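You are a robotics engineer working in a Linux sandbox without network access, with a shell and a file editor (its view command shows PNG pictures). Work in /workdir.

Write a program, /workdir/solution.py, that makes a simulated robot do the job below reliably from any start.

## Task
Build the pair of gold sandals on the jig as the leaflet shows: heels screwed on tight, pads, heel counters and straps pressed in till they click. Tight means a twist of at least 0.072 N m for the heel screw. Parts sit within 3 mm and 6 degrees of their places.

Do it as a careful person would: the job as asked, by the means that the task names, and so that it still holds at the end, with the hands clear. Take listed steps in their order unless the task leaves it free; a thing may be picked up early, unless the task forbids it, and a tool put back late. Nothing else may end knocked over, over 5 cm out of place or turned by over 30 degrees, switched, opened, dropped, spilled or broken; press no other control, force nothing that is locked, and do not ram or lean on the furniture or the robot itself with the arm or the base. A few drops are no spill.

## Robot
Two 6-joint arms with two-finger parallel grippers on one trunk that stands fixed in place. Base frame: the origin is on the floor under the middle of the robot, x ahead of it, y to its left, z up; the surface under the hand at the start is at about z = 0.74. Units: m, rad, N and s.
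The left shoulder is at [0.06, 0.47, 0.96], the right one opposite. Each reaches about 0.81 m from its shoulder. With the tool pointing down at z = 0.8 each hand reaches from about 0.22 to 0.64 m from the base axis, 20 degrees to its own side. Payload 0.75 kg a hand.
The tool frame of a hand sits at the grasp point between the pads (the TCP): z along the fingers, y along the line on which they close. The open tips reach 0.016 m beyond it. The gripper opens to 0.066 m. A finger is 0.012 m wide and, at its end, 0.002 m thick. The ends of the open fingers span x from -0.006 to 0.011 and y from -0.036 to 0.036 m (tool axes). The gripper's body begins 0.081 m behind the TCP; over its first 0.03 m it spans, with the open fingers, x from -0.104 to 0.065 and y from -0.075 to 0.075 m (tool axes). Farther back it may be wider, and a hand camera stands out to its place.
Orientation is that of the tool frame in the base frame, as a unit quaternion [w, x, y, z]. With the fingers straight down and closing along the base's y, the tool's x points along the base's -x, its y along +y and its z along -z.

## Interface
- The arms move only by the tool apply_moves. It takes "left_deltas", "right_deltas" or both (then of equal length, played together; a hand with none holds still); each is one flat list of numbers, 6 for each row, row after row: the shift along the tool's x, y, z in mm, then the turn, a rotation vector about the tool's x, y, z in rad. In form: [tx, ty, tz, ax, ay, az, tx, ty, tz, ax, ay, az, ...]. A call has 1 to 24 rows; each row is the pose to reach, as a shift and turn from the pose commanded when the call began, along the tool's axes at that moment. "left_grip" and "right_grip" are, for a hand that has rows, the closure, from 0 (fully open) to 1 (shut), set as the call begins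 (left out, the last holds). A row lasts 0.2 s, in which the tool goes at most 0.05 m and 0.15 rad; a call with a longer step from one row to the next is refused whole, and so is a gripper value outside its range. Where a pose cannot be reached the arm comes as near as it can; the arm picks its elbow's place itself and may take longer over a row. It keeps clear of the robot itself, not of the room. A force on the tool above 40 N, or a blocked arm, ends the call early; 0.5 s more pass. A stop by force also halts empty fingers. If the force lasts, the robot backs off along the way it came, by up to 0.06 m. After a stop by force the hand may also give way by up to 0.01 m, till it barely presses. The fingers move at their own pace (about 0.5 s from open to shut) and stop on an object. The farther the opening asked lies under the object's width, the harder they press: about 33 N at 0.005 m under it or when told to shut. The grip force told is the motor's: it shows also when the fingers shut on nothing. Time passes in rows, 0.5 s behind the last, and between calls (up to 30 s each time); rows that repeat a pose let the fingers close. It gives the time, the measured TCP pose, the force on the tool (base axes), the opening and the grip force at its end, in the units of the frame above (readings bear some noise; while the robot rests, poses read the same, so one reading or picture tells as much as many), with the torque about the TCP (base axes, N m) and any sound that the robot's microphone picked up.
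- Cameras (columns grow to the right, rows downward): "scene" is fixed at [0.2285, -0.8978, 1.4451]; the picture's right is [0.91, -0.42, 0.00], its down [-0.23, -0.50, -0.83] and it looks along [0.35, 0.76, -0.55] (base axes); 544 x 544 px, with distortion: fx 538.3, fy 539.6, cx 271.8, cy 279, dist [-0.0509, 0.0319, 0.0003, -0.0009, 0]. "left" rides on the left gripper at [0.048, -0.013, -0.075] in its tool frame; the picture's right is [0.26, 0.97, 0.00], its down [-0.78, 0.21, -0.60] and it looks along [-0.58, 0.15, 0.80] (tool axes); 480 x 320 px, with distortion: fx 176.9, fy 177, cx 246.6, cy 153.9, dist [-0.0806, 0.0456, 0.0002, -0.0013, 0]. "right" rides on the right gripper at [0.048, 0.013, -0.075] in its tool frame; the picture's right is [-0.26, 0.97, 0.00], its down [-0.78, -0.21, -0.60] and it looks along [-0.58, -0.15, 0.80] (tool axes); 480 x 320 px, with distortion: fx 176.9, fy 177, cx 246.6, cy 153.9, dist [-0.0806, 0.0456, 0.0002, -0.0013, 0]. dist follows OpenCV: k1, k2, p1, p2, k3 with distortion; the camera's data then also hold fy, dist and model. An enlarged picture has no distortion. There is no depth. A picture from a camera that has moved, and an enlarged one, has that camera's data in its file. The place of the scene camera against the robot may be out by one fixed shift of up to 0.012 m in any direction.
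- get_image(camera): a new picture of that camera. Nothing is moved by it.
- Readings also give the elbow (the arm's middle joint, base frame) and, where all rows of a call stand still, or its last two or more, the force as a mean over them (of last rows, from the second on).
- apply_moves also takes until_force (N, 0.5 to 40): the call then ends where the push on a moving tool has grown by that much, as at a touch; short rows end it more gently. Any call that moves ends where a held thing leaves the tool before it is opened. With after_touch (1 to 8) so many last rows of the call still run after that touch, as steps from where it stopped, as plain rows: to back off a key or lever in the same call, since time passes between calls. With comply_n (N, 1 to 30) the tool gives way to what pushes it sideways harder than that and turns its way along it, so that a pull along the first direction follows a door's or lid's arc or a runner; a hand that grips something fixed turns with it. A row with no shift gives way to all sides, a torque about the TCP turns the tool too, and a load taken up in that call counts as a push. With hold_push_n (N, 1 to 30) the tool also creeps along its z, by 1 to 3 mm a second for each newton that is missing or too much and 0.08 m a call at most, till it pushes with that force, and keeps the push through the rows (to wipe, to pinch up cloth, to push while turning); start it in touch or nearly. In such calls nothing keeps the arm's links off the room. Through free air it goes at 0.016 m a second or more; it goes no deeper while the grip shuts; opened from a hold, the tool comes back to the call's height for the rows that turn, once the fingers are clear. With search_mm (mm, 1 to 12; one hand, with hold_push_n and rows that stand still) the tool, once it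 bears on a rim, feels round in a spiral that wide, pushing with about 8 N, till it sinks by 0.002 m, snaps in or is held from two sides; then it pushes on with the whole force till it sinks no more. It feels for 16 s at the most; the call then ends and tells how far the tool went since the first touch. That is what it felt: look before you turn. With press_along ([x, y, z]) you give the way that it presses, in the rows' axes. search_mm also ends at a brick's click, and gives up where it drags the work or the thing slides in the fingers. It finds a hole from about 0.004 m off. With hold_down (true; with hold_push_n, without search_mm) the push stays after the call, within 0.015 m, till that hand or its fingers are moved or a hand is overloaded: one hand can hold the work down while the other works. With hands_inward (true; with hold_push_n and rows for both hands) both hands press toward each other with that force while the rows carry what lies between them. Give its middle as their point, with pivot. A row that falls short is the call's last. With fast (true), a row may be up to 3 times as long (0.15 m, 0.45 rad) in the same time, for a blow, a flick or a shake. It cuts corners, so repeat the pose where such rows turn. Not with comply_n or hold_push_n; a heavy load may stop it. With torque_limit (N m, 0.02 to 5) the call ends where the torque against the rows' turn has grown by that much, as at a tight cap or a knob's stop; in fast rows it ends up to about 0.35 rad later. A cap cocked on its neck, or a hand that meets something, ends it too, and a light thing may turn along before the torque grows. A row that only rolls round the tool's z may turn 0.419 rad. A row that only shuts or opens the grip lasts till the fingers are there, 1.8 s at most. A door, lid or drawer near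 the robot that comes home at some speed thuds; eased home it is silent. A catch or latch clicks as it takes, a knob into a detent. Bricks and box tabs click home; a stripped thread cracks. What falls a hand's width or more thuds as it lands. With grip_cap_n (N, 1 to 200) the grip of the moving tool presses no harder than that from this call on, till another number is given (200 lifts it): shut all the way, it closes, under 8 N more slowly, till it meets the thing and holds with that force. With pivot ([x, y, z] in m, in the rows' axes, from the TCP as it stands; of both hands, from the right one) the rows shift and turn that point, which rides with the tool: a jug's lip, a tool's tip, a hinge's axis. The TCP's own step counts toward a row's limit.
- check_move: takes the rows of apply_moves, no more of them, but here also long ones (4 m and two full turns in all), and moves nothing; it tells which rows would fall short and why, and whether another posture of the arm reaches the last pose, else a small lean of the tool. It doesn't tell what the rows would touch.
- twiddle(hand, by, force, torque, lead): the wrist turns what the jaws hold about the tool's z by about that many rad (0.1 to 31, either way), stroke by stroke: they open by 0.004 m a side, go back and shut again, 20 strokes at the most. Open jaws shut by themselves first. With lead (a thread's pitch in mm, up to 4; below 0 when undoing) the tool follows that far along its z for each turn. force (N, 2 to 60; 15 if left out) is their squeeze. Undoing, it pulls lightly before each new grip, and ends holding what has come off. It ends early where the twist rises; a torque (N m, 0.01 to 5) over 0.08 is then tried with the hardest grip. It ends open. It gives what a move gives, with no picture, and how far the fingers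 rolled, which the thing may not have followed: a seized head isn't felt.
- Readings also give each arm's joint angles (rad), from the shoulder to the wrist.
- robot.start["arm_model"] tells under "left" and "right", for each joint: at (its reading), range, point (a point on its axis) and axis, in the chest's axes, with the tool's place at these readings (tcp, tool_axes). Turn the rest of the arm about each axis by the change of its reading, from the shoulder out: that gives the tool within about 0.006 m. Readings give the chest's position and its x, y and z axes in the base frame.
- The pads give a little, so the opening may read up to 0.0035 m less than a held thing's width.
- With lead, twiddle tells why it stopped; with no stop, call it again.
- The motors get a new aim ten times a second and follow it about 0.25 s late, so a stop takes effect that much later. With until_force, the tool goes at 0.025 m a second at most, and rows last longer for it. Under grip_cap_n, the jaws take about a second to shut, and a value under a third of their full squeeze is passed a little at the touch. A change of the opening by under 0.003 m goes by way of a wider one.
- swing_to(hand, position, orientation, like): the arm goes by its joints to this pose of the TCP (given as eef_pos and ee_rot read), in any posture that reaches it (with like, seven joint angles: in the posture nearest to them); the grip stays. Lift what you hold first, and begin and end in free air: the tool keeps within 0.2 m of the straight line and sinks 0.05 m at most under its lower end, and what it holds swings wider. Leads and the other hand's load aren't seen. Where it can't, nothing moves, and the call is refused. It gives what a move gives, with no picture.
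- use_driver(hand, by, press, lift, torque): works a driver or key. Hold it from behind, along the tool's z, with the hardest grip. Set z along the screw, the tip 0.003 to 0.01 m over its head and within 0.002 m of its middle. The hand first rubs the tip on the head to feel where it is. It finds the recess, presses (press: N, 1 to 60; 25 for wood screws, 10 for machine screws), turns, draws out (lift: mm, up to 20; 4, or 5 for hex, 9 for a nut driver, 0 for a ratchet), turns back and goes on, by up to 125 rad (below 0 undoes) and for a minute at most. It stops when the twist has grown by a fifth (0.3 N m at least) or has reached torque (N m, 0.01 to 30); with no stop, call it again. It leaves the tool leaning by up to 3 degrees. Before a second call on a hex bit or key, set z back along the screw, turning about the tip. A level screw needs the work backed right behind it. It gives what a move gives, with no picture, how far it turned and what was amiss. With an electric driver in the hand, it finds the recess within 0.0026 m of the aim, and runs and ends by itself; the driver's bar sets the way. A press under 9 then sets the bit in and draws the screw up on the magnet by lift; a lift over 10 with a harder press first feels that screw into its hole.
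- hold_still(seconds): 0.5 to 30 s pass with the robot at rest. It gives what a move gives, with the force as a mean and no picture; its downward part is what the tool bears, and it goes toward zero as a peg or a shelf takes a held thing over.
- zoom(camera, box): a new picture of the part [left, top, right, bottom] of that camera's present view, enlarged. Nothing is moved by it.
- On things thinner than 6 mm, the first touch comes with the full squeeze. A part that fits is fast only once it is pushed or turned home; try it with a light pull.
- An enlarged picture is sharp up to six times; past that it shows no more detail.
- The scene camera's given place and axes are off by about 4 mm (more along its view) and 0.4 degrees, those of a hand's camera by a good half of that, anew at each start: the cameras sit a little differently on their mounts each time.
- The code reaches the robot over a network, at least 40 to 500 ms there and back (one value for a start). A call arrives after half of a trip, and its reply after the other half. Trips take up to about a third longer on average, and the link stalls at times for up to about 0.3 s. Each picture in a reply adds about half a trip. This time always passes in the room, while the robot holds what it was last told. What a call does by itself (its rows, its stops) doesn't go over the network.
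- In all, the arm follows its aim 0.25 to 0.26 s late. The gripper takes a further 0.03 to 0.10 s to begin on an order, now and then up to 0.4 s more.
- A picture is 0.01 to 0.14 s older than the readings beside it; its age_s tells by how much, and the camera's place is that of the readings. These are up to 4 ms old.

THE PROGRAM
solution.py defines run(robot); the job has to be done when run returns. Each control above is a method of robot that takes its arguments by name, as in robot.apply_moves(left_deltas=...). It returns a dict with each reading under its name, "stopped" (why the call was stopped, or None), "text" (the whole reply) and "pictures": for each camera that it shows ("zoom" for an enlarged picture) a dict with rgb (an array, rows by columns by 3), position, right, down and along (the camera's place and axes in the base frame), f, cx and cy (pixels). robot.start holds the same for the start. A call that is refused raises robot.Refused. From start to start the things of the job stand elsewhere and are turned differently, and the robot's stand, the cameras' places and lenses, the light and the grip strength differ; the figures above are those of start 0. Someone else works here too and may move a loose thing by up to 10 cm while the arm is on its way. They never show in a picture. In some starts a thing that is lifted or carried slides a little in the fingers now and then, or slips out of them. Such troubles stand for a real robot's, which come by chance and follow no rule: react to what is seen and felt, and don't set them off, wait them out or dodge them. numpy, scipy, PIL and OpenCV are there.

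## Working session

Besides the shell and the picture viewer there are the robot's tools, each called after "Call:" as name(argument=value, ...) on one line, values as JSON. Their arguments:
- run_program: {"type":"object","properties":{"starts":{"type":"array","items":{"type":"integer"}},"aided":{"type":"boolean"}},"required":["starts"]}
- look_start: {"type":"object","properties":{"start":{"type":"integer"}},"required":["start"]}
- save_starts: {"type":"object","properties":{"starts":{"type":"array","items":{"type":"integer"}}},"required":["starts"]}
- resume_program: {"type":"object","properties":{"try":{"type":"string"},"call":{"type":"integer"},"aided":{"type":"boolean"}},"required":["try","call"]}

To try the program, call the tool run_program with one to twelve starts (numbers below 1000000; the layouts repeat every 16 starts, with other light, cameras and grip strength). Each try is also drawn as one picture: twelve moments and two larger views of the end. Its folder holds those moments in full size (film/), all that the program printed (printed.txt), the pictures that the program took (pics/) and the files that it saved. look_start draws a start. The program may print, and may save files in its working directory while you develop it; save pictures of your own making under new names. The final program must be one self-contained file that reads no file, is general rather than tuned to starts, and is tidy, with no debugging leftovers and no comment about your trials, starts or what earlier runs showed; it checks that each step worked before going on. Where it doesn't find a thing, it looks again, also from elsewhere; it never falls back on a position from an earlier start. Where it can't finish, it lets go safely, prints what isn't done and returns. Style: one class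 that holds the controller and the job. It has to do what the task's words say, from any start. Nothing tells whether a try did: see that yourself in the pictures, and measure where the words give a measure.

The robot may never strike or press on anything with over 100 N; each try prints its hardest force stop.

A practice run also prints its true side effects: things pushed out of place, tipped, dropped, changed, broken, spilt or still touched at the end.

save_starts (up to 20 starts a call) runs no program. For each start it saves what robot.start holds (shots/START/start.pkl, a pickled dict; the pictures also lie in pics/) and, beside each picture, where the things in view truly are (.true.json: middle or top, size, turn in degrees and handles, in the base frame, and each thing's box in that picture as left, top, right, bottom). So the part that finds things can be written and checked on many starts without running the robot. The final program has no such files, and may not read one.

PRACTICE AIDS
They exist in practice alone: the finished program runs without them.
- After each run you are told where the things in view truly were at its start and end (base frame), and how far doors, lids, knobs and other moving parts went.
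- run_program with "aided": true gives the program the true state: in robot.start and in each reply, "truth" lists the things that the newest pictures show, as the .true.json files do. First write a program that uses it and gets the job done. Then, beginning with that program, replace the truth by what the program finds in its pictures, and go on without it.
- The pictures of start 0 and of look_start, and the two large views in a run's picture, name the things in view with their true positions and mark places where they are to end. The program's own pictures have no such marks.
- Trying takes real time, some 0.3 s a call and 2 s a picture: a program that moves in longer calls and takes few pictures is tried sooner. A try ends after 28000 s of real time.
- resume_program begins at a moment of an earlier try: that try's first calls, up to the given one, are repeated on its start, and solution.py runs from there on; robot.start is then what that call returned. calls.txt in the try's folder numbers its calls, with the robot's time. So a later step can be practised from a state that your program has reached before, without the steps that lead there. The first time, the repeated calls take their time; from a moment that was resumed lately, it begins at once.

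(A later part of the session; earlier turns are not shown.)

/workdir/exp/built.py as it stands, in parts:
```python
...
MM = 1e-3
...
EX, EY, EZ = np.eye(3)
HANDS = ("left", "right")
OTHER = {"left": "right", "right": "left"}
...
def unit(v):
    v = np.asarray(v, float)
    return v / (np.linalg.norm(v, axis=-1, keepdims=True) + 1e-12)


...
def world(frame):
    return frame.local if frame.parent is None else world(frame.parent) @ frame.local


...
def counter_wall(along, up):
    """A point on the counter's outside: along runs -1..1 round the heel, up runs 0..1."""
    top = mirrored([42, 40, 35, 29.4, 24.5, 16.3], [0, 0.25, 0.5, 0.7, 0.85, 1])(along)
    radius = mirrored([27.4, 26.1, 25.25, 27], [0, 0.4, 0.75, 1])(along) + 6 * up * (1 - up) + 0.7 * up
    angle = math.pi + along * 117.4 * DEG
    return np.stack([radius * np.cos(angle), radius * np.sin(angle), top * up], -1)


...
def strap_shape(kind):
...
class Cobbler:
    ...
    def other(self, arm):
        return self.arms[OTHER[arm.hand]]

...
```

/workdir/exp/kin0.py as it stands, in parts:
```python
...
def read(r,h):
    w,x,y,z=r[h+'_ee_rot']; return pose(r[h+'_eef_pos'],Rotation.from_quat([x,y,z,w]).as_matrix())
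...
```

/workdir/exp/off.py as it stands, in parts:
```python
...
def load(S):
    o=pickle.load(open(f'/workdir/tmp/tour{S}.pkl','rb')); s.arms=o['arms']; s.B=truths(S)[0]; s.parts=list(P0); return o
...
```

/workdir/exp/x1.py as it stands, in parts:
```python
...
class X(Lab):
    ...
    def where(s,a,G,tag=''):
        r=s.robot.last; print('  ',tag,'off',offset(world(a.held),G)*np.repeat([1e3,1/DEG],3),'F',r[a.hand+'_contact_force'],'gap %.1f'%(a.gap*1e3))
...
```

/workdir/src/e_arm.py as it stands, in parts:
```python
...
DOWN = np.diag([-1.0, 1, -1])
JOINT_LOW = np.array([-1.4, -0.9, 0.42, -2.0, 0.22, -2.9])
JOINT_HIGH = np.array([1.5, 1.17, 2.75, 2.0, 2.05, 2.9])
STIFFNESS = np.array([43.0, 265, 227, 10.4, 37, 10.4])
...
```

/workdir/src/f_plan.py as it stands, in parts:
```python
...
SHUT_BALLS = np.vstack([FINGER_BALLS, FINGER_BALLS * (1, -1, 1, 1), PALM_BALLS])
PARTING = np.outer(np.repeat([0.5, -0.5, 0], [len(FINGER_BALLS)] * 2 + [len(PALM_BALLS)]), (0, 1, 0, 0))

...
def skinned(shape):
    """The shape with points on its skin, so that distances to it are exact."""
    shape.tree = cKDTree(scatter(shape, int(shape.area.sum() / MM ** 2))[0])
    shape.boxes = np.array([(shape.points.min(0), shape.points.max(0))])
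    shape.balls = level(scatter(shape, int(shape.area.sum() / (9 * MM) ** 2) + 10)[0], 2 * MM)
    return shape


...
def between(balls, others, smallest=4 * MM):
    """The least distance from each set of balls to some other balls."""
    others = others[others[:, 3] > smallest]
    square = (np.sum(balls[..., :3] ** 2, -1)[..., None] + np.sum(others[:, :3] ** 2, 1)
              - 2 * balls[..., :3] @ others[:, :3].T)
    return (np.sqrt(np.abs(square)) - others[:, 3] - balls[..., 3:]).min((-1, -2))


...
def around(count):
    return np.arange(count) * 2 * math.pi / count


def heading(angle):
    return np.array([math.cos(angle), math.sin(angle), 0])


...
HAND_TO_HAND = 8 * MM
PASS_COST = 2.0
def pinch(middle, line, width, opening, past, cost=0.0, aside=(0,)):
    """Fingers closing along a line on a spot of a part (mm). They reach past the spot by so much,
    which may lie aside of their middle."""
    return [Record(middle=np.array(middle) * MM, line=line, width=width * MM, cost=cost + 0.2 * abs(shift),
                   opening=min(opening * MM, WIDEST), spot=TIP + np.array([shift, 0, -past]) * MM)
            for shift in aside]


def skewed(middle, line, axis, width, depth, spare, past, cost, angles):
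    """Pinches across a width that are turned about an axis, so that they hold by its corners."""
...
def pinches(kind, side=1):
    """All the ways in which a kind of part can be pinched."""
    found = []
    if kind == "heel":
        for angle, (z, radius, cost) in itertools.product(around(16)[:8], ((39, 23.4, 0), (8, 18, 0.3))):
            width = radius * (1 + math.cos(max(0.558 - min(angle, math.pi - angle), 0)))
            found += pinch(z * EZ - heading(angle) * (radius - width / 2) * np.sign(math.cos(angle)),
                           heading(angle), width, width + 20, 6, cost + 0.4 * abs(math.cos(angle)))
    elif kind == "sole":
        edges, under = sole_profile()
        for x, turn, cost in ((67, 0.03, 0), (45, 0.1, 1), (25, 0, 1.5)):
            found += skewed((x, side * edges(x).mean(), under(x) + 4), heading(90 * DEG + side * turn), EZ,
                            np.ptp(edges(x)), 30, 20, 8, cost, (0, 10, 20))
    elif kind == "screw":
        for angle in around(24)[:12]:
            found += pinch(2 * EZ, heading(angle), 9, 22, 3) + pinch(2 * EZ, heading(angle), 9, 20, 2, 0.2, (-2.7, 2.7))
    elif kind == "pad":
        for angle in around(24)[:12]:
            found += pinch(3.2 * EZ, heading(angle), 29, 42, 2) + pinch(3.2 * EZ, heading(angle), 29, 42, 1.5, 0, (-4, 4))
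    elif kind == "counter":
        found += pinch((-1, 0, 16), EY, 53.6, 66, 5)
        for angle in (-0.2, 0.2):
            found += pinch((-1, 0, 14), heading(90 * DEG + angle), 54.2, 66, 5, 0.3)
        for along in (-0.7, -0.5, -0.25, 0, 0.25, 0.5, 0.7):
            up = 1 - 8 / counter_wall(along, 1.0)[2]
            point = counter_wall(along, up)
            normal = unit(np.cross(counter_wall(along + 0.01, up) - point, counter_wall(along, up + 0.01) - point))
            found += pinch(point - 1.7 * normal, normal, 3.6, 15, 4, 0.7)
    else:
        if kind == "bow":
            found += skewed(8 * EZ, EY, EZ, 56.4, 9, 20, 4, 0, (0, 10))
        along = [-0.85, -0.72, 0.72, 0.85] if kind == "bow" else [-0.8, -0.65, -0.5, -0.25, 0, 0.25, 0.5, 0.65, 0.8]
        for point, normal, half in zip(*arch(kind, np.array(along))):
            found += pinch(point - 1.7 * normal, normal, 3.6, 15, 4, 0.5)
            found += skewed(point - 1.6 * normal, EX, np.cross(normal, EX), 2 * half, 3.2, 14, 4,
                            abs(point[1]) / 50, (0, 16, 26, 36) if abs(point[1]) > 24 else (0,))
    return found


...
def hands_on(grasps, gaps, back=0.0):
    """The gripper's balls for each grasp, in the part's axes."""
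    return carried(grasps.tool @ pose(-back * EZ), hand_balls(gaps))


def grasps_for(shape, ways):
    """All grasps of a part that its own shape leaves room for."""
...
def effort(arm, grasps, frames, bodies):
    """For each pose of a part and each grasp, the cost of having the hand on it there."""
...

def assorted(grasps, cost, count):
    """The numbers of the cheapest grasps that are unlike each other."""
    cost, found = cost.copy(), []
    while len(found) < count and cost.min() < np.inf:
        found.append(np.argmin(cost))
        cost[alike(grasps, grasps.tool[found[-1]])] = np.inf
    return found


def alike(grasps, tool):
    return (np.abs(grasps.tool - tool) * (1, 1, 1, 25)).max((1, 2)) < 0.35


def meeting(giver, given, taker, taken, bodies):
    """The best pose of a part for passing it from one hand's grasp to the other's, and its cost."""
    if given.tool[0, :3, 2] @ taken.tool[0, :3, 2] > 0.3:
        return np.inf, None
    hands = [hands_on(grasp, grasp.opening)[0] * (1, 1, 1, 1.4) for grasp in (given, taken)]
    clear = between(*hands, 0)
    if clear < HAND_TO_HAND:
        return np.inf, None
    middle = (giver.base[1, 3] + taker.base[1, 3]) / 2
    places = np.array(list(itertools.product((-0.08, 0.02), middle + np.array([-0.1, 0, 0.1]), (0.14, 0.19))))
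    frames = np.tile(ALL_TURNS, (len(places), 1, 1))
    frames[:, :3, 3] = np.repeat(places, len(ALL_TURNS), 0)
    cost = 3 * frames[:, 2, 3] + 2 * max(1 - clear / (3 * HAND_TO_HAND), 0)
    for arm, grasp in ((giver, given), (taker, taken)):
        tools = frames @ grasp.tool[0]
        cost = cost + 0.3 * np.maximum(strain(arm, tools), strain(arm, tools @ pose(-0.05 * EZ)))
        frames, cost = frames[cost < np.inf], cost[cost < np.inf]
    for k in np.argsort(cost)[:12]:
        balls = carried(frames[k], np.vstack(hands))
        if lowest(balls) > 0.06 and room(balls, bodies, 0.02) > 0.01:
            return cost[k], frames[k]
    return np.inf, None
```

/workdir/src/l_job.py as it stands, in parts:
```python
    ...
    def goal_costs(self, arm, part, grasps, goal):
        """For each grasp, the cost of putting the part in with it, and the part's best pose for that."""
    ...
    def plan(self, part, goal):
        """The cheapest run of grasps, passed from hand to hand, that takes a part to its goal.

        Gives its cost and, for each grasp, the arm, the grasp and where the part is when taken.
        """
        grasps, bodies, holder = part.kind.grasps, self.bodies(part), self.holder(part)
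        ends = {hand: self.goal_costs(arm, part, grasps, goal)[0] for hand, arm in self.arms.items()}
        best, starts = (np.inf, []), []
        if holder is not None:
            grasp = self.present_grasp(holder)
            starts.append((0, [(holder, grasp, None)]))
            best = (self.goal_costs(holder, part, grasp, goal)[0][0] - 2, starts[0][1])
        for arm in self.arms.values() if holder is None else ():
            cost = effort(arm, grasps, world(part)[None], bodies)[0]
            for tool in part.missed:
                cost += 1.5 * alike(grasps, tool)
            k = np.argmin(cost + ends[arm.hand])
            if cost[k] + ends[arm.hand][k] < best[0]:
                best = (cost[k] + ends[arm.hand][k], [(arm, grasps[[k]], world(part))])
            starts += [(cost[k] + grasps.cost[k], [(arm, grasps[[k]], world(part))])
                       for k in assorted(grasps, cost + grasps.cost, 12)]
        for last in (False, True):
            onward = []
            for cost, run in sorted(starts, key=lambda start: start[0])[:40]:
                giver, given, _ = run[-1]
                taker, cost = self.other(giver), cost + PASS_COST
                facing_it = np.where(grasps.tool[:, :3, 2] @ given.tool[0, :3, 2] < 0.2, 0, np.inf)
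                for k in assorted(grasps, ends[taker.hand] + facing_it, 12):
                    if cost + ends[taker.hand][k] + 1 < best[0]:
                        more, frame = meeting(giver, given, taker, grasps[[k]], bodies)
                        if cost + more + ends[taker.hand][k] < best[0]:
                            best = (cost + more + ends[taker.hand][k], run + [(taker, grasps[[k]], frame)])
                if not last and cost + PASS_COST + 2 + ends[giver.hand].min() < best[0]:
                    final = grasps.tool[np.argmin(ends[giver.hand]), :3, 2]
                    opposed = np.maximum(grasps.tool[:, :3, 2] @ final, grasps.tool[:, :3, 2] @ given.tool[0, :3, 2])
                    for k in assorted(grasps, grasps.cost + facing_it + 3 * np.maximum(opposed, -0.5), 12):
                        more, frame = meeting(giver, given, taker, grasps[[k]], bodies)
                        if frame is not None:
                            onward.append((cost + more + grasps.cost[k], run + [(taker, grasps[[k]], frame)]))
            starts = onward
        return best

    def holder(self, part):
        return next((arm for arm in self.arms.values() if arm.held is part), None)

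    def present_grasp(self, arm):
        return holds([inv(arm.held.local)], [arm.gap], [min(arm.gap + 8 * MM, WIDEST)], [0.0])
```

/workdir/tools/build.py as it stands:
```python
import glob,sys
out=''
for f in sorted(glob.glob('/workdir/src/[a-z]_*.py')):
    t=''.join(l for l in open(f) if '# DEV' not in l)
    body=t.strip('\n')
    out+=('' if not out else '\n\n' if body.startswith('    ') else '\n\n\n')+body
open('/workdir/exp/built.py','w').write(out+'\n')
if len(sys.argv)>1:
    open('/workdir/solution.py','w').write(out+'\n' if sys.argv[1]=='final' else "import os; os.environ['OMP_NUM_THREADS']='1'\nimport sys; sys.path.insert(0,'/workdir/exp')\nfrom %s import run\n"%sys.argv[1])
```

```bash
cd /workdir; python -c "
import pickle,re
print(re.findall(r\"'range': [^]]*\]\",str(pickle.load(open('shots/0/start.pkl','rb'))['arm_model']['left'])))"; python - <<'E' || exit
p='src/f_plan.py'; t=open(p).read()
t=t.replace("""0.2, (-2.7, 2.7))
""","""0.2, (-2.7, 2.7))
        for angle in around(8)[:4]:
            found += pinch(-11 * EZ, heading(angle), 4.8, 14, 3, 0.5)
""")
old=t[t.index("        for along in (-0.7, -0.5"):t.index("    else:\n        if kind == \"bow\"")]
t=t.replace(old,'''        for along, below in itertools.product((-0.9, -0.7, -0.5, -0.25, 0, 0.25, 0.5, 0.7, 0.9), (False, True)):
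            up = abs(7 / counter_wall(along, 1.0)[2] - (not below))
            point = counter_wall(along, up)
            normal = unit(np.cross(counter_wall(along + 0.01, up) - point, counter_wall(along, up + 0.01) - point))
            found += pinch(point - 1.7 * normal, normal, 3.6, 15, 4, 0.7)
''')
t=t.replace("""            found += pinch(point - 1.7 * normal, normal, 3.6, 15, 4, 0.5)
""","""            found += pinch(point - 1.7 * normal, normal, 3.6, 15, 4, 0.5)
            for edge in (half - 2, 2 - half):
                found += pinch(point - 1.7 * normal + edge * EX, normal, 3.6, 12, 2, 0.9)
""")
old=t[t.index("def meeting("):t.index("    middle = (giver.base")]
t=t.replace(old,'''def jostling(given, grasps, cost):
    """Costs of grasps, raised by how near each comes to a hand that holds the part already."""
    cost = np.where(grasps.tool[:, :3, 2] @ given.tool[0, :3, 2] < 0.5, cost, np.inf)
    able = np.flatnonzero(cost < np.inf)
    there = (hands_on(given, given.opening)[0, SPARSE] * (1, 1, 1, 1.3)).astype(np.float32)
    for some in np.array_split(able, len(able) // 100 + 1):
        balls = hands_on(grasps[some], grasps.opening[some])[:, SPARSE] * (1, 1, 1, 1.3)
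        clear = between(balls.astype(np.float32), there, 0) / HAND_TO_HAND
        cost[some] += np.where(clear > 1, 2 * np.maximum(1 - clear / 3, 0), np.inf)
    return cost


def meeting(giver, given, taker, taken, bodies):
    """The best pose of a part for passing it from one hand's grasp to the other's, and its cost."""
    hands = [hands_on(grasp, grasp.opening)[0] for grasp in (given, taken)]
''').replace(" + 2 * max(1 - clear / (3 * HAND_TO_HAND), 0)\n    for arm","\n    for arm")
t=t.replace("PARTING = ","SPARSE = np.flatnonzero((np.arange(len(SHUT_BALLS)) % 2 == 0) | (SHUT_BALLS[:, 3] > 8 * MM))\nPARTING = ")
open(p,'w').write(t)
p='src/l_job.py'; t=open(p).read()
old=t[t.index("                facing_it = np.where"):t.index("            starts = onward")]
t=t.replace(old,'''                finish = cost + ends[taker.hand]
                finish = jostling(given, grasps, np.where(finish + 0.6 < best[0], finish, np.inf))
                for k in assorted(grasps, finish, 6):
                    more, frame = meeting(giver, given, taker, grasps[[k]], bodies)
                    if finish[k] + more < best[0]:
                        best = (finish[k] + more, run + [(taker, grasps[[k]], frame)])
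                if last or cost + PASS_COST + 2 + ends[giver.hand].min() >= best[0]:
                    continue
                if giver.hand not in handy:
                    handy[giver.hand] = np.min([jostling(grasps[[k]], grasps, grasps.cost + ends[giver.hand][k])
                                                for k in assorted(grasps, ends[giver.hand], 12)], 0)
                middle = jostling(given, grasps, handy[giver.hand])
                for k in assorted(grasps, middle, 4):
                    more, frame = meeting(giver, given, taker, grasps[[k]], bodies)
                    if frame is not None:
                        onward.append((cost + more + middle[k] - handy[giver.hand][k] + grasps.cost[k],
                                       run + [(taker, grasps[[k]], frame)]))
''').replace("best, starts = (np.inf, []), []","best, starts, handy = (np.inf, []), [], {}").replace("cost + grasps.cost, 12)]","cost + grasps.cost, 30)]")
open(p,'w').write(t)
p='src/e_arm.py'; t=open(p).read()
t=t.replace("[-1.4, -0.9, 0.42, -2.0, 0.22, -2.9]","[-1.4, -0.9, 0.4, -2.6, 0.22, -2.95]").replace("[1.5, 1.17, 2.75, 2.0, 2.05, 2.9]","[1.5, 1.23, 2.75, 2.6, 2.05, 2.95]"); open(p,'w').write(t)
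E
python tools/build.py; cd exp; python dry.py 16 17 18 19 20 27 >/tmp/o1 & python dry.py 21 22 24 25 26; wait; cat /tmp/o1
```

```text
["'range': [[-3.05433, 3.05433]"]
4.5 {'heel': 926, 'screw': 2555, 'pad': 2304, 'counter': 345, 'wide': 2407, 'bow': 1198, 'left sole': 418, 'right sole': 413}
    5 heel left [ 95. 471.  -1.] [-0.01 -0.    1.  ] [('l', '90/0.0/w47/t11', '29/0.6/w47/t34', 83), ('r', '-', '94/0.1/w47/t11', 194)]
    5 heel right [-107.  348.    8.] [0. 0. 1.] [('l', '145/0.0/w46/t0', '2/2.0/w47/t56', 9), ('r', '-', '122/0.1/w47/t0', 259)]
    5 counter right [ 211. -273.   27.] [ 0.88 -0.47  0.02] [('l', '-', '-', 0), ('r', '8/1.2/w54/t124', '118/0.1/w54/t0', 147)]
    5 bow left [-92. 442.   6.] [0. 0. 1.] [('l', '106/0.1/w57/t0', '-', 0), ('r', '-', '2/2.7/w11/t34', 121)]
5 24s heL 7.2 l47>r46>l47/t34 | heR 8.5 l47>r36>l47/t56 | soL 3.3 l57/t34 | scR 3.2 l9/t56 | paL 2.1 l29/t23 | coR inf  | wiL 6.1 l19>r21/t45 | boL 7.1 l11>r11/t34
6 33s coL 1.9 l54/t34 | coR 3.9 r54>l4/t5
    8 bow right [ 170. -377.    8.] [ 0.09 -0.95  0.3 ] [('l', '-', '-', 0), ('r', '-', '64/0.4/w56/t23', 258)]
8 24s heR 4.9 l33>r47/t0 | wiL 4.9 l4>r21/t34 | boL 2.7 l11/t34 | boR inf 
    9 heel right [241. 276.  -1.] [-0. -0.  1.] [('l', '23/0.3/w47/t34', '27/0.6/w47/t34', 85), ('r', '-', '133/0.1/w47/t0', 302)]
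9 27s heL 1.9 l47/t23 | heR 7.2 l47>r36>l47/t34 | coL 2.2 l4/t34 | wiL 4.1 l4>r19/t23
10 34s coL 2.6 l54/t34 | wiL 4.1 l4>r21/t11 | boL 5.2 r4>l11/t45
4.5 {'heel': 926, 'screw': 2555, 'pad': 2304, 'counter': 345, 'wide': 2407, 'bow': 1198, 'left sole': 418, 'right sole': 413}
    0 bow left [170. 263.  10.] [ 0.55 -0.81  0.18] [('l', '-', '10/2.2/w11/t45', 94), ('r', '-', '2/2.2/w11/t34', 110)]
    0 bow right [ 260. -423.    4.] [-0.67  0.7   0.25] [('l', '-', '-', 0), ('r', '-', '64/0.4/w56/t23', 258)]
0 25s boL inf  | boR inf 
    1 heel right [247. 264.  -2.] [-0.  0.  1.] [('l', '24/0.3/w46/t34', '56/0.3/w47/t23', 134), ('r', '-', '122/0.1/w47/t0', 259)]
1 31s heR 7.5 l43>r47>l43/t23 | boL 6.0 l4>r11/t34
2 29s coR 4.1 r54>l4/t23 | boL 5.7 l10>r11/t34
    3 heel right [148. 496.  -2.] [-0.  0.  1.] [('l', '91/0.0/w47/t11', '19/0.7/w47/t34', 59), ('r', '-', '123/0.1/w47/t0', 277)]
3 25s heR 7.2 l47>r36>l47/t34 | boL 6.2 l4>r11/t34
4 28s soL 2.0 l54/t23 | wiL 2.1 l22/t45
11 24s heR 4.7 l33>r47/t0 | boL 6.3 l4>r11/t34
```

```bash
cd /workdir; python - <<'E' || exit
p='src/f_plan.py'; t=open(p).read()
t=t.replace("((39, 23.4, 0), (8, 18, 0.3))","((39, 23.4, 0), (15, 18.4, 0.3))")
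t=t.replace("""            found += skewed(8 * EZ, EY, EZ, 56.4, 9, 20, 4, 0, (0, 10))
""","""            found += skewed(8 * EZ, EY, EZ, 56.4, 9, 20, 4, 0, (0, 10))
            found += pinch(9 * EZ, EY, 56.4, 66, 1, 0, (-3.5, 3.5)) + pinch(28.3 * EZ, EZ, 12.4, 23, 3, 0.6)
""")
open(p,'w').write(t)
p='src/l_job.py'; t=open(p).read()
old=t[t.index("        best, starts, handy"):t.index("    def holder")]
t=t.replace(old,'''        picks, best, starts = {}, (np.inf, []), []
        if holder is not None:
            starts.append((0, [(holder, self.present_grasp(holder), None)]))
            best = (self.goal_costs(holder, part, self.present_grasp(holder), goal)[0][0] - 2, starts[0][1])
        for hand, arm in self.arms.items() if holder is None else ():
            picks[hand] = (effort(arm, grasps, world(part)[None], bodies)[0]
                           + sum(1.5 * alike(grasps, tool) for tool in part.missed))
            k = np.argmin(picks[hand] + ends[hand])
            if picks[hand][k] + ends[hand][k] < best[0]:
                best = (picks[hand][k] + ends[hand][k], [(arm, grasps[[k]], None)])
        if best[0] < PASS_COST + 1.5:
            return best
        # For each grasp, what it costs from there to pass the part to this hand and put it in.
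        handy = {hand: np.min([jostling(grasps[[k]], grasps, grasps.cost + ends[hand][k])
                               for k in assorted(grasps, ends[hand], 24, 0.5)] + [grasps.cost + np.inf], 0)
                 for hand in HANDS}
        for hand, cost in picks.items():
            chosen = assorted(grasps, cost + handy[OTHER[hand]], 10) + assorted(grasps, cost + grasps.cost, 6)
            starts += [(cost[k] + grasps.cost[k], [(self.arms[hand], grasps[[k]], None)]) for k in set(chosen)]
        while starts:
            cost, run = starts.pop(0)
            giver, given, _ = run[-1]
            taker, cost = self.other(giver), cost + PASS_COST
            for last, ahead in ((True, ends[taker.hand]), (False, handy[giver.hand] + PASS_COST + 1))[:3 - len(run)]:
                total = jostling(given, grasps, np.where(cost + ahead + 0.6 < best[0], cost + ahead, np.inf))
                for k in assorted(grasps, total, 6):
                    more, frame = meeting(giver, given, taker, grasps[[k]], bodies)
                    longer = run + [(taker, grasps[[k]], frame)]
                    if total[k] + more < best[0] and last:
                        best = (total[k] + more, longer)
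                    elif total[k] + more < best[0]:
                        starts.append((total[k] + more - ahead[k] + grasps.cost[k], longer))
        return best

''')
open(p,'w').write(t)
p='src/f_plan.py'; t=open(p).read()
t=t.replace("def assorted(grasps, cost, count):","def assorted(grasps, cost, count, within=0.35):").replace("grasps.tool[found[-1]])]","grasps.tool[found[-1]], within)]").replace("def alike(grasps, tool):","def alike(grasps, tool, within=0.35):").replace("max((1, 2)) < 0.35","max((1, 2)) < within")
open(p,'w').write(t)
E
python tools/build.py; cd exp; cat > u.py <<'E'
from lab import *
sh=skinned(strap_shape('bow'))
print([(tuple((w.middle*1e3).round().astype(int).tolist()),round(w.width*1e3),len(grasps_for(sh,[w]))) for w in pinches('bow') if w.middle[1]>=0])
E
python u.py; python dry.py 16 17 19 >/tmp/o1 & python dry.py 21 24 25; wait; cat /tmp/o1
```

```text
[((0, 0, 8), 57, 64), ((0, 0, 8), 56, 64), ((0, 0, 8), 57, 64), ((0, 0, 9), 56, 64), ((0, 0, 9), 56, 64), ((0, 0, 28), 12, 28), ((0, 24, 13), 4, 0), ((3, 24, 13), 4, 1), ((-3, 24, 13), 4, 1), ((0, 25, 13), 11, 34), ((0, 25, 13), 11, 34), ((0, 25, 13), 11, 34), ((0, 25, 13), 11, 45), ((0, 25, 13), 11, 34), ((0, 25, 13), 11, 34), ((0, 25, 13), 11, 34), ((0, 26, 7), 4, 0), ((3, 26, 7), 4, 0), ((-3, 26, 7), 4, 0), ((0, 26, 7), 10, 33), ((0, 26, 7), 10, 34), ((0, 26, 7), 10, 37), ((0, 26, 7), 10, 47), ((0, 26, 7), 10, 37), ((0, 26, 7), 10, 34), ((0, 26, 7), 10, 33)]
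4.3 {'heel': 852, 'screw': 2555, 'pad': 2304, 'counter': 345, 'wide': 2407, 'bow': 1354, 'left sole': 418, 'right sole': 413}
    5 heel left [ 95. 471.  -1.] [-0.01 -0.    1.  ] [('l', '95/0.0/w47/t11', '34/0.6/w47/t34', 74), ('r', '-', '103/0.1/w47/t11', 180)]
    5 heel right [-107.  348.    8.] [0. 0. 1.] [('l', '159/0.0/w46/t0', '2/2.0/w47/t56', 9), ('r', '-', '131/0.1/w47/t0', 241)]
    5 counter right [ 211. -273.   27.] [ 0.88 -0.47  0.02] [('l', '-', '-', 0), ('r', '8/1.2/w54/t124', '118/0.1/w54/t0', 147)]
5 22s heL 7.2 l47>r37>l47/t34 | heR 8.6 l47>r37>l47/t56 | soL 3.3 l57/t34 | scR 3.2 l9/t56 | paL 2.1 l29/t23 | coR inf  | wiL 6.1 l19>r21/t45 | boL 6.7 l11>r11/t34
    8 bow right [ 170. -377.    8.] [ 0.09 -0.95  0.3 ] [('l', '-', '-', 0), ('r', '-', '82/0.4/w56/t23', 332)]
8 27s heR 5.0 l34>r47/t0 | wiL 4.8 l4>r22/t45 | boL 2.7 l11/t34 | boR inf 
    9 heel right [241. 276.  -1.] [-0. -0.  1.] [('l', '23/0.3/w47/t34', '30/0.6/w47/t34', 77), ('r', '-', '144/0.1/w47/t0', 277)]
9 28s heL 1.9 l47/t23 | heR 7.4 l47>r37>l47/t34 | coL 2.2 l4/t34 | wiL 4.1 l4>r22/t23
4.5 {'heel': 852, 'screw': 2555, 'pad': 2304, 'counter': 345, 'wide': 2407, 'bow': 1354, 'left sole': 418, 'right sole': 413}
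    0 bow left [170. 263.  10.] [ 0.55 -0.81  0.18] [('l', '2/2.1/w56/t124', '10/2.2/w11/t45', 98), ('r', '-', '2/2.2/w11/t34', 122)]
    0 bow right [ 260. -423.    4.] [-0.67  0.7   0.25] [('l', '-', '-', 0), ('r', '-', '82/0.4/w56/t23', 332)]
0 26s boL 13.1 l56>r12>l11/t45 | boR inf 
    1 heel right [247. 264.  -2.] [-0.  0.  1.] [('l', '24/0.3/w46/t34', '61/0.3/w47/t23', 122), ('r', '-', '131/0.1/w47/t0', 242)]
1 33s heR 7.6 l47>r37>l47/t23 | boL 2.5 l56/t34
    3 heel right [148. 496.  -2.] [-0.  0.  1.] [('l', '96/0.0/w47/t11', '22/0.7/w47/t34', 52), ('r', '-', '133/0.1/w47/t0', 254)]
3 25s heR 7.3 l47>r37>l47/t34 | boL 6.2 l4>r11/t34
```

```bash
cd /workdir && ls -la . src exp tools tmp | head -150 && wc -l src/*.py exp/*.py
```

```text
.:
total 48
drwxr-xr-x 10 agent agent 4096 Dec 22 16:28 .
drwxr-xr-x 22 root  root  4096 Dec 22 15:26 ..
drwxr-xr-x  3 agent agent 4096 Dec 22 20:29 exp
drwxr-xr-x  2 agent agent 4096 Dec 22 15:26 pics
drwxr-xr-x 54 agent agent 4096 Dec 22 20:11 runs
drwxr-xr-x 18 agent agent 4096 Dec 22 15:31 shots
-rw-r--r--  1 agent agent  110 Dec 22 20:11 solution.py
drwxr-xr-x  3 agent agent 4096 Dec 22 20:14 src
drwxr-xr-x  3 agent agent 4096 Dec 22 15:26 start0
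drwxr-xr-x  2 agent agent 4096 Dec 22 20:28 tmp
drwxr-xr-x  3 agent agent 4096 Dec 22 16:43 tools

exp:
total 248
drwxr-xr-x  3 agent agent  4096 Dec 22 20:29 .
drwxr-xr-x 10 agent agent  4096 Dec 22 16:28 ..
drwxr-xr-x  2 agent agent  4096 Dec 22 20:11 __pycache__
-rw-r--r--  1 agent agent 86256 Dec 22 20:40 built.py
-rw-r--r--  1 agent agent  5808 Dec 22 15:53 collect.py
-rw-r--r--  1 agent agent  5138 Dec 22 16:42 dev.py
-rw-r--r--  1 agent agent  1483 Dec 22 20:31 dry.py
-rw-r--r--  1 agent agent  1280 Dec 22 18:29 fr.py
-rw-r--r--  1 agent agent  1466 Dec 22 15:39 ident.py
-rw-r--r--  1 agent agent  1695 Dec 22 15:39 ident2.py
-rw-r--r--  1 agent agent   696 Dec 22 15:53 ident3.py
-rw-r--r--  1 agent agent  1844 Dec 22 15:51 kcal.py
-rw-r--r--  1 agent agent   922 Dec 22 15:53 kcal2.py
-rw-r--r--  1 agent agent  1741 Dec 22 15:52 kin0.py
-rw-r--r--  1 agent agent  3180 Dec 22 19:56 lab.py
-rw-r--r--  1 agent agent   497 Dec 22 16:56 lg.py
-rw-r--r--  1 agent agent  5040 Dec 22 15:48 m_board.py
-rw-r--r--  1 agent agent  1907 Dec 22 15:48 m_board2.py
-rw-r--r--  1 agent agent  3564 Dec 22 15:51 m_board3.py
-rw-r--r--  1 agent agent  1406 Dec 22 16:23 m_fing.py
-rw-r--r--  1 agent agent  5815 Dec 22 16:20 m_parts.py
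-rw-r--r--  1 agent agent   528 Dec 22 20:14 off.py
-rw-r--r--  1 agent agent   987 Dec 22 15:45 ortho.py
-rw-r--r--  1 agent agent   669 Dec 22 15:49 pixc.py
-rw-r--r--  1 agent agent   829 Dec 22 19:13 reach.py
-rw-r--r--  1 agent agent   461 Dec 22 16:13 see6.py
-rw-r--r--  1 agent agent   431 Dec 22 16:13 see6b.py
-rw-r--r--  1 agent agent   833 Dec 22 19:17 t.py
-rw-r--r--  1 agent agent   196 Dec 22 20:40 u.py
-rw-r--r--  1 agent agent  5587 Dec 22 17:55 x1.py
-rw-r--r--  1 agent agent  1680 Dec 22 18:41 x2.py
-rw-r--r--  1 agent agent  2162 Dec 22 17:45 x3.py
-rw-r--r--  1 agent agent  1408 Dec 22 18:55 x4.py
-rw-r--r--  1 agent agent  1914 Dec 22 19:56 x5.py
-rw-r--r--  1 agent agent   805 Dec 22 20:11 x6.py
-rw-r--r--  1 agent agent   747 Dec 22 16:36 x_step.py

src:
total 116
drwxr-xr-x  3 agent agent  4096 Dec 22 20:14 .
drwxr-xr-x 10 agent agent  4096 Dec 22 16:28 ..
drwxr-xr-x  2 agent agent  4096 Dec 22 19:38 __pycache__
-rw-r--r--  1 agent agent  1972 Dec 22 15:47 a_geom.py
-rw-r--r--  1 agent agent  7326 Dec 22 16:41 b_mesh.py
-rw-r--r--  1 agent agent  9336 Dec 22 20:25 c_models.py
-rw-r--r--  1 agent agent 13148 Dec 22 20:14 d_vision.py
-rw-r--r--  1 agent agent  5789 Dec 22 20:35 e_arm.py
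-rw-r--r--  1 agent agent 13211 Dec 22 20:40 f_plan.py
-rw-r--r--  1 agent agent 11963 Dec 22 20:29 g_find.py
-rw-r--r--  1 agent agent 11529 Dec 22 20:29 j_core.py
-rw-r--r--  1 agent agent  8430 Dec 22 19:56 k_see.py
-rw-r--r--  1 agent agent  3779 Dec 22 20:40 l_job.py

tmp:
total 283576
drwxr-xr-x  2 agent agent     4096 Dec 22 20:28 .
drwxr-xr-x 10 agent agent     4096 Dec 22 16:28 ..
-rw-r--r--  1 agent agent  1466775 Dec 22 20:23 a.png
-rw-r--r--  1 agent agent   643047 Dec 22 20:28 a16.png
-rw-r--r--  1 agent agent   542252 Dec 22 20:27 a22.png
-rw-r--r--  1 agent agent   948400 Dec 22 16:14 b.png
-rw-r--r--  1 agent agent     1521 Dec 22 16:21 block heel.pkl
-rw-r--r--  1 agent agent   668646 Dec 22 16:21 block_heel.png
-rw-r--r--  1 agent agent   387570 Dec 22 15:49 board.pkl
-rw-r--r--  1 agent agent   388112 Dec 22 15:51 board3.pkl
-rw-r--r--  1 agent agent     1857 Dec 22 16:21 bow strap.pkl
-rw-r--r--  1 agent agent   703634 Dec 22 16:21 bow_strap.png
-rw-r--r--  1 agent agent   641121 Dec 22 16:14 c.png
-rw-r--r--  1 agent agent    14720 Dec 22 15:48 cams.pkl
-rw-r--r--  1 agent agent  1396913 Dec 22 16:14 d.png
-rw-r--r--  1 agent agent     1626 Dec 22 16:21 heel counter.pkl
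-rw-r--r--  1 agent agent     1188 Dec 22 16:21 heel pad.pkl
-rw-r--r--  1 agent agent     1060 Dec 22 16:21 heel screw.pkl
-rw-r--r--  1 agent agent   671039 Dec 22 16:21 heel_counter.png
-rw-r--r--  1 agent agent   572098 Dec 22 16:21 heel_pad.png
-rw-r--r--  1 agent agent   571892 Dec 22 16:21 heel_screw.png
-rw-r--r--  1 agent agent     7060 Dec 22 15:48 o.txt
-rw-r--r--  1 agent agent     1107 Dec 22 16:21 o1.txt
-rw-r--r--  1 agent agent     2633 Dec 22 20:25 parts16.pkl
-rw-r--r--  1 agent agent     2633 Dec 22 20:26 parts17.pkl
-rw-r--r--  1 agent agent     2633 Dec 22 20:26 parts18.pkl
-rw-r--r--  1 agent agent     2633 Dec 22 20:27 parts19.pkl
-rw-r--r--  1 agent agent     2469 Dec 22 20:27 parts20.pkl
-rw-r--r--  1 agent agent     2633 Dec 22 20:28 parts21.pkl
-rw-r--r--  1 agent agent     2633 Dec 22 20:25 parts22.pkl
-rw-r--r--  1 agent agent     2633 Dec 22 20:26 parts24.pkl
-rw-r--r--  1 agent agent     2137 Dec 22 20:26 parts25.pkl
-rw-r--r--  1 agent agent     2469 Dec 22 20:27 parts26.pkl
-rw-r--r--  1 agent agent     2633 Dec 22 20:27 parts27.pkl
-rw-r--r--  1 agent agent 22522538 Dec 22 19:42 tour12.pkl
-rw-r--r--  1 agent agent 23449405 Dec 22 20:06 tour16.pkl
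-rw-r--r--  1 agent agent 24778838 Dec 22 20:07 tour17.pkl
-rw-r--r--  1 agent agent 23539771 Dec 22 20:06 tour18.pkl
-rw-r--r--  1 agent agent 23731930 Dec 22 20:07 tour19.pkl
-rw-r--r--  1 agent agent 24191484 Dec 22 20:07 tour20.pkl
-rw-r--r--  1 agent agent 22598076 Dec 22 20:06 tour21.pkl
-rw-r--r--  1 agent agent 23133991 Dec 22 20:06 tour22.pkl
-rw-r--r--  1 agent agent 22980344 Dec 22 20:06 tour24.pkl
-rw-r--r--  1 agent agent 22362650 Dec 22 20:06 tour25.pkl
-rw-r--r--  1 agent agent 23845163 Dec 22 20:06 tour26.pkl
-rw-r--r--  1 agent agent 22795225 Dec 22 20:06 tour27.pkl
-rw-r--r--  1 agent agent     1455 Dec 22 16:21 wide strap.pkl
-rw-r--r--  1 agent agent   694005 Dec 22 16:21 wide_strap.png

tools:
total 20
drwxr-xr-x  3 agent agent 4096 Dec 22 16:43 .
drwxr-xr-x 10 agent agent 4096 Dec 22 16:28 ..
drwxr-xr-x  2 agent agent 4096 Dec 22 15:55 __pycache__
-rw-r--r--  1 agent agent  518 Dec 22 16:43 build.py
-rw-r--r--  1 agent agent  648 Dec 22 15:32 mont.py
    77 src/a_geom.py
   165 src/b_mesh.py
   196 src/c_models.py
   264 src/d_vision.py
   126 src/e_arm.py
   271 src/f_plan.py
   215 src/g_find.py
   218 src/j_core.py
   144 src/k_see.py
    62 src/l_job.py
  1730 exp/built.py
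    87 exp/collect.py
    89 exp/dev.py
    16 exp/dry.py
    25 exp/fr.py
    29 exp/ident.py
    35 exp/ident2.py
    15 exp/ident3.py
    36 exp/kcal.py
    15 exp/kcal2.py
    33 exp/kin0.py
    57 exp/lab.py
     7 exp/lg.py
    76 exp/m_board.py
    31 exp/m_board2.py
    56 exp/m_board3.py
    29 exp/m_fing.py
    87 exp/m_parts.py
     8 exp/off.py
    20 exp/ortho.py
    10 exp/pixc.py
    14 exp/reach.py
    10 exp/see6.py
     9 exp/see6b.py
    10 exp/t.py
     3 exp/u.py
    75 exp/x1.py
    21 exp/x2.py
    34 exp/x3.py
    19 exp/x4.py
    35 exp/x5.py
     9 exp/x6.py
    16 exp/x_step.py
  4484 total
```

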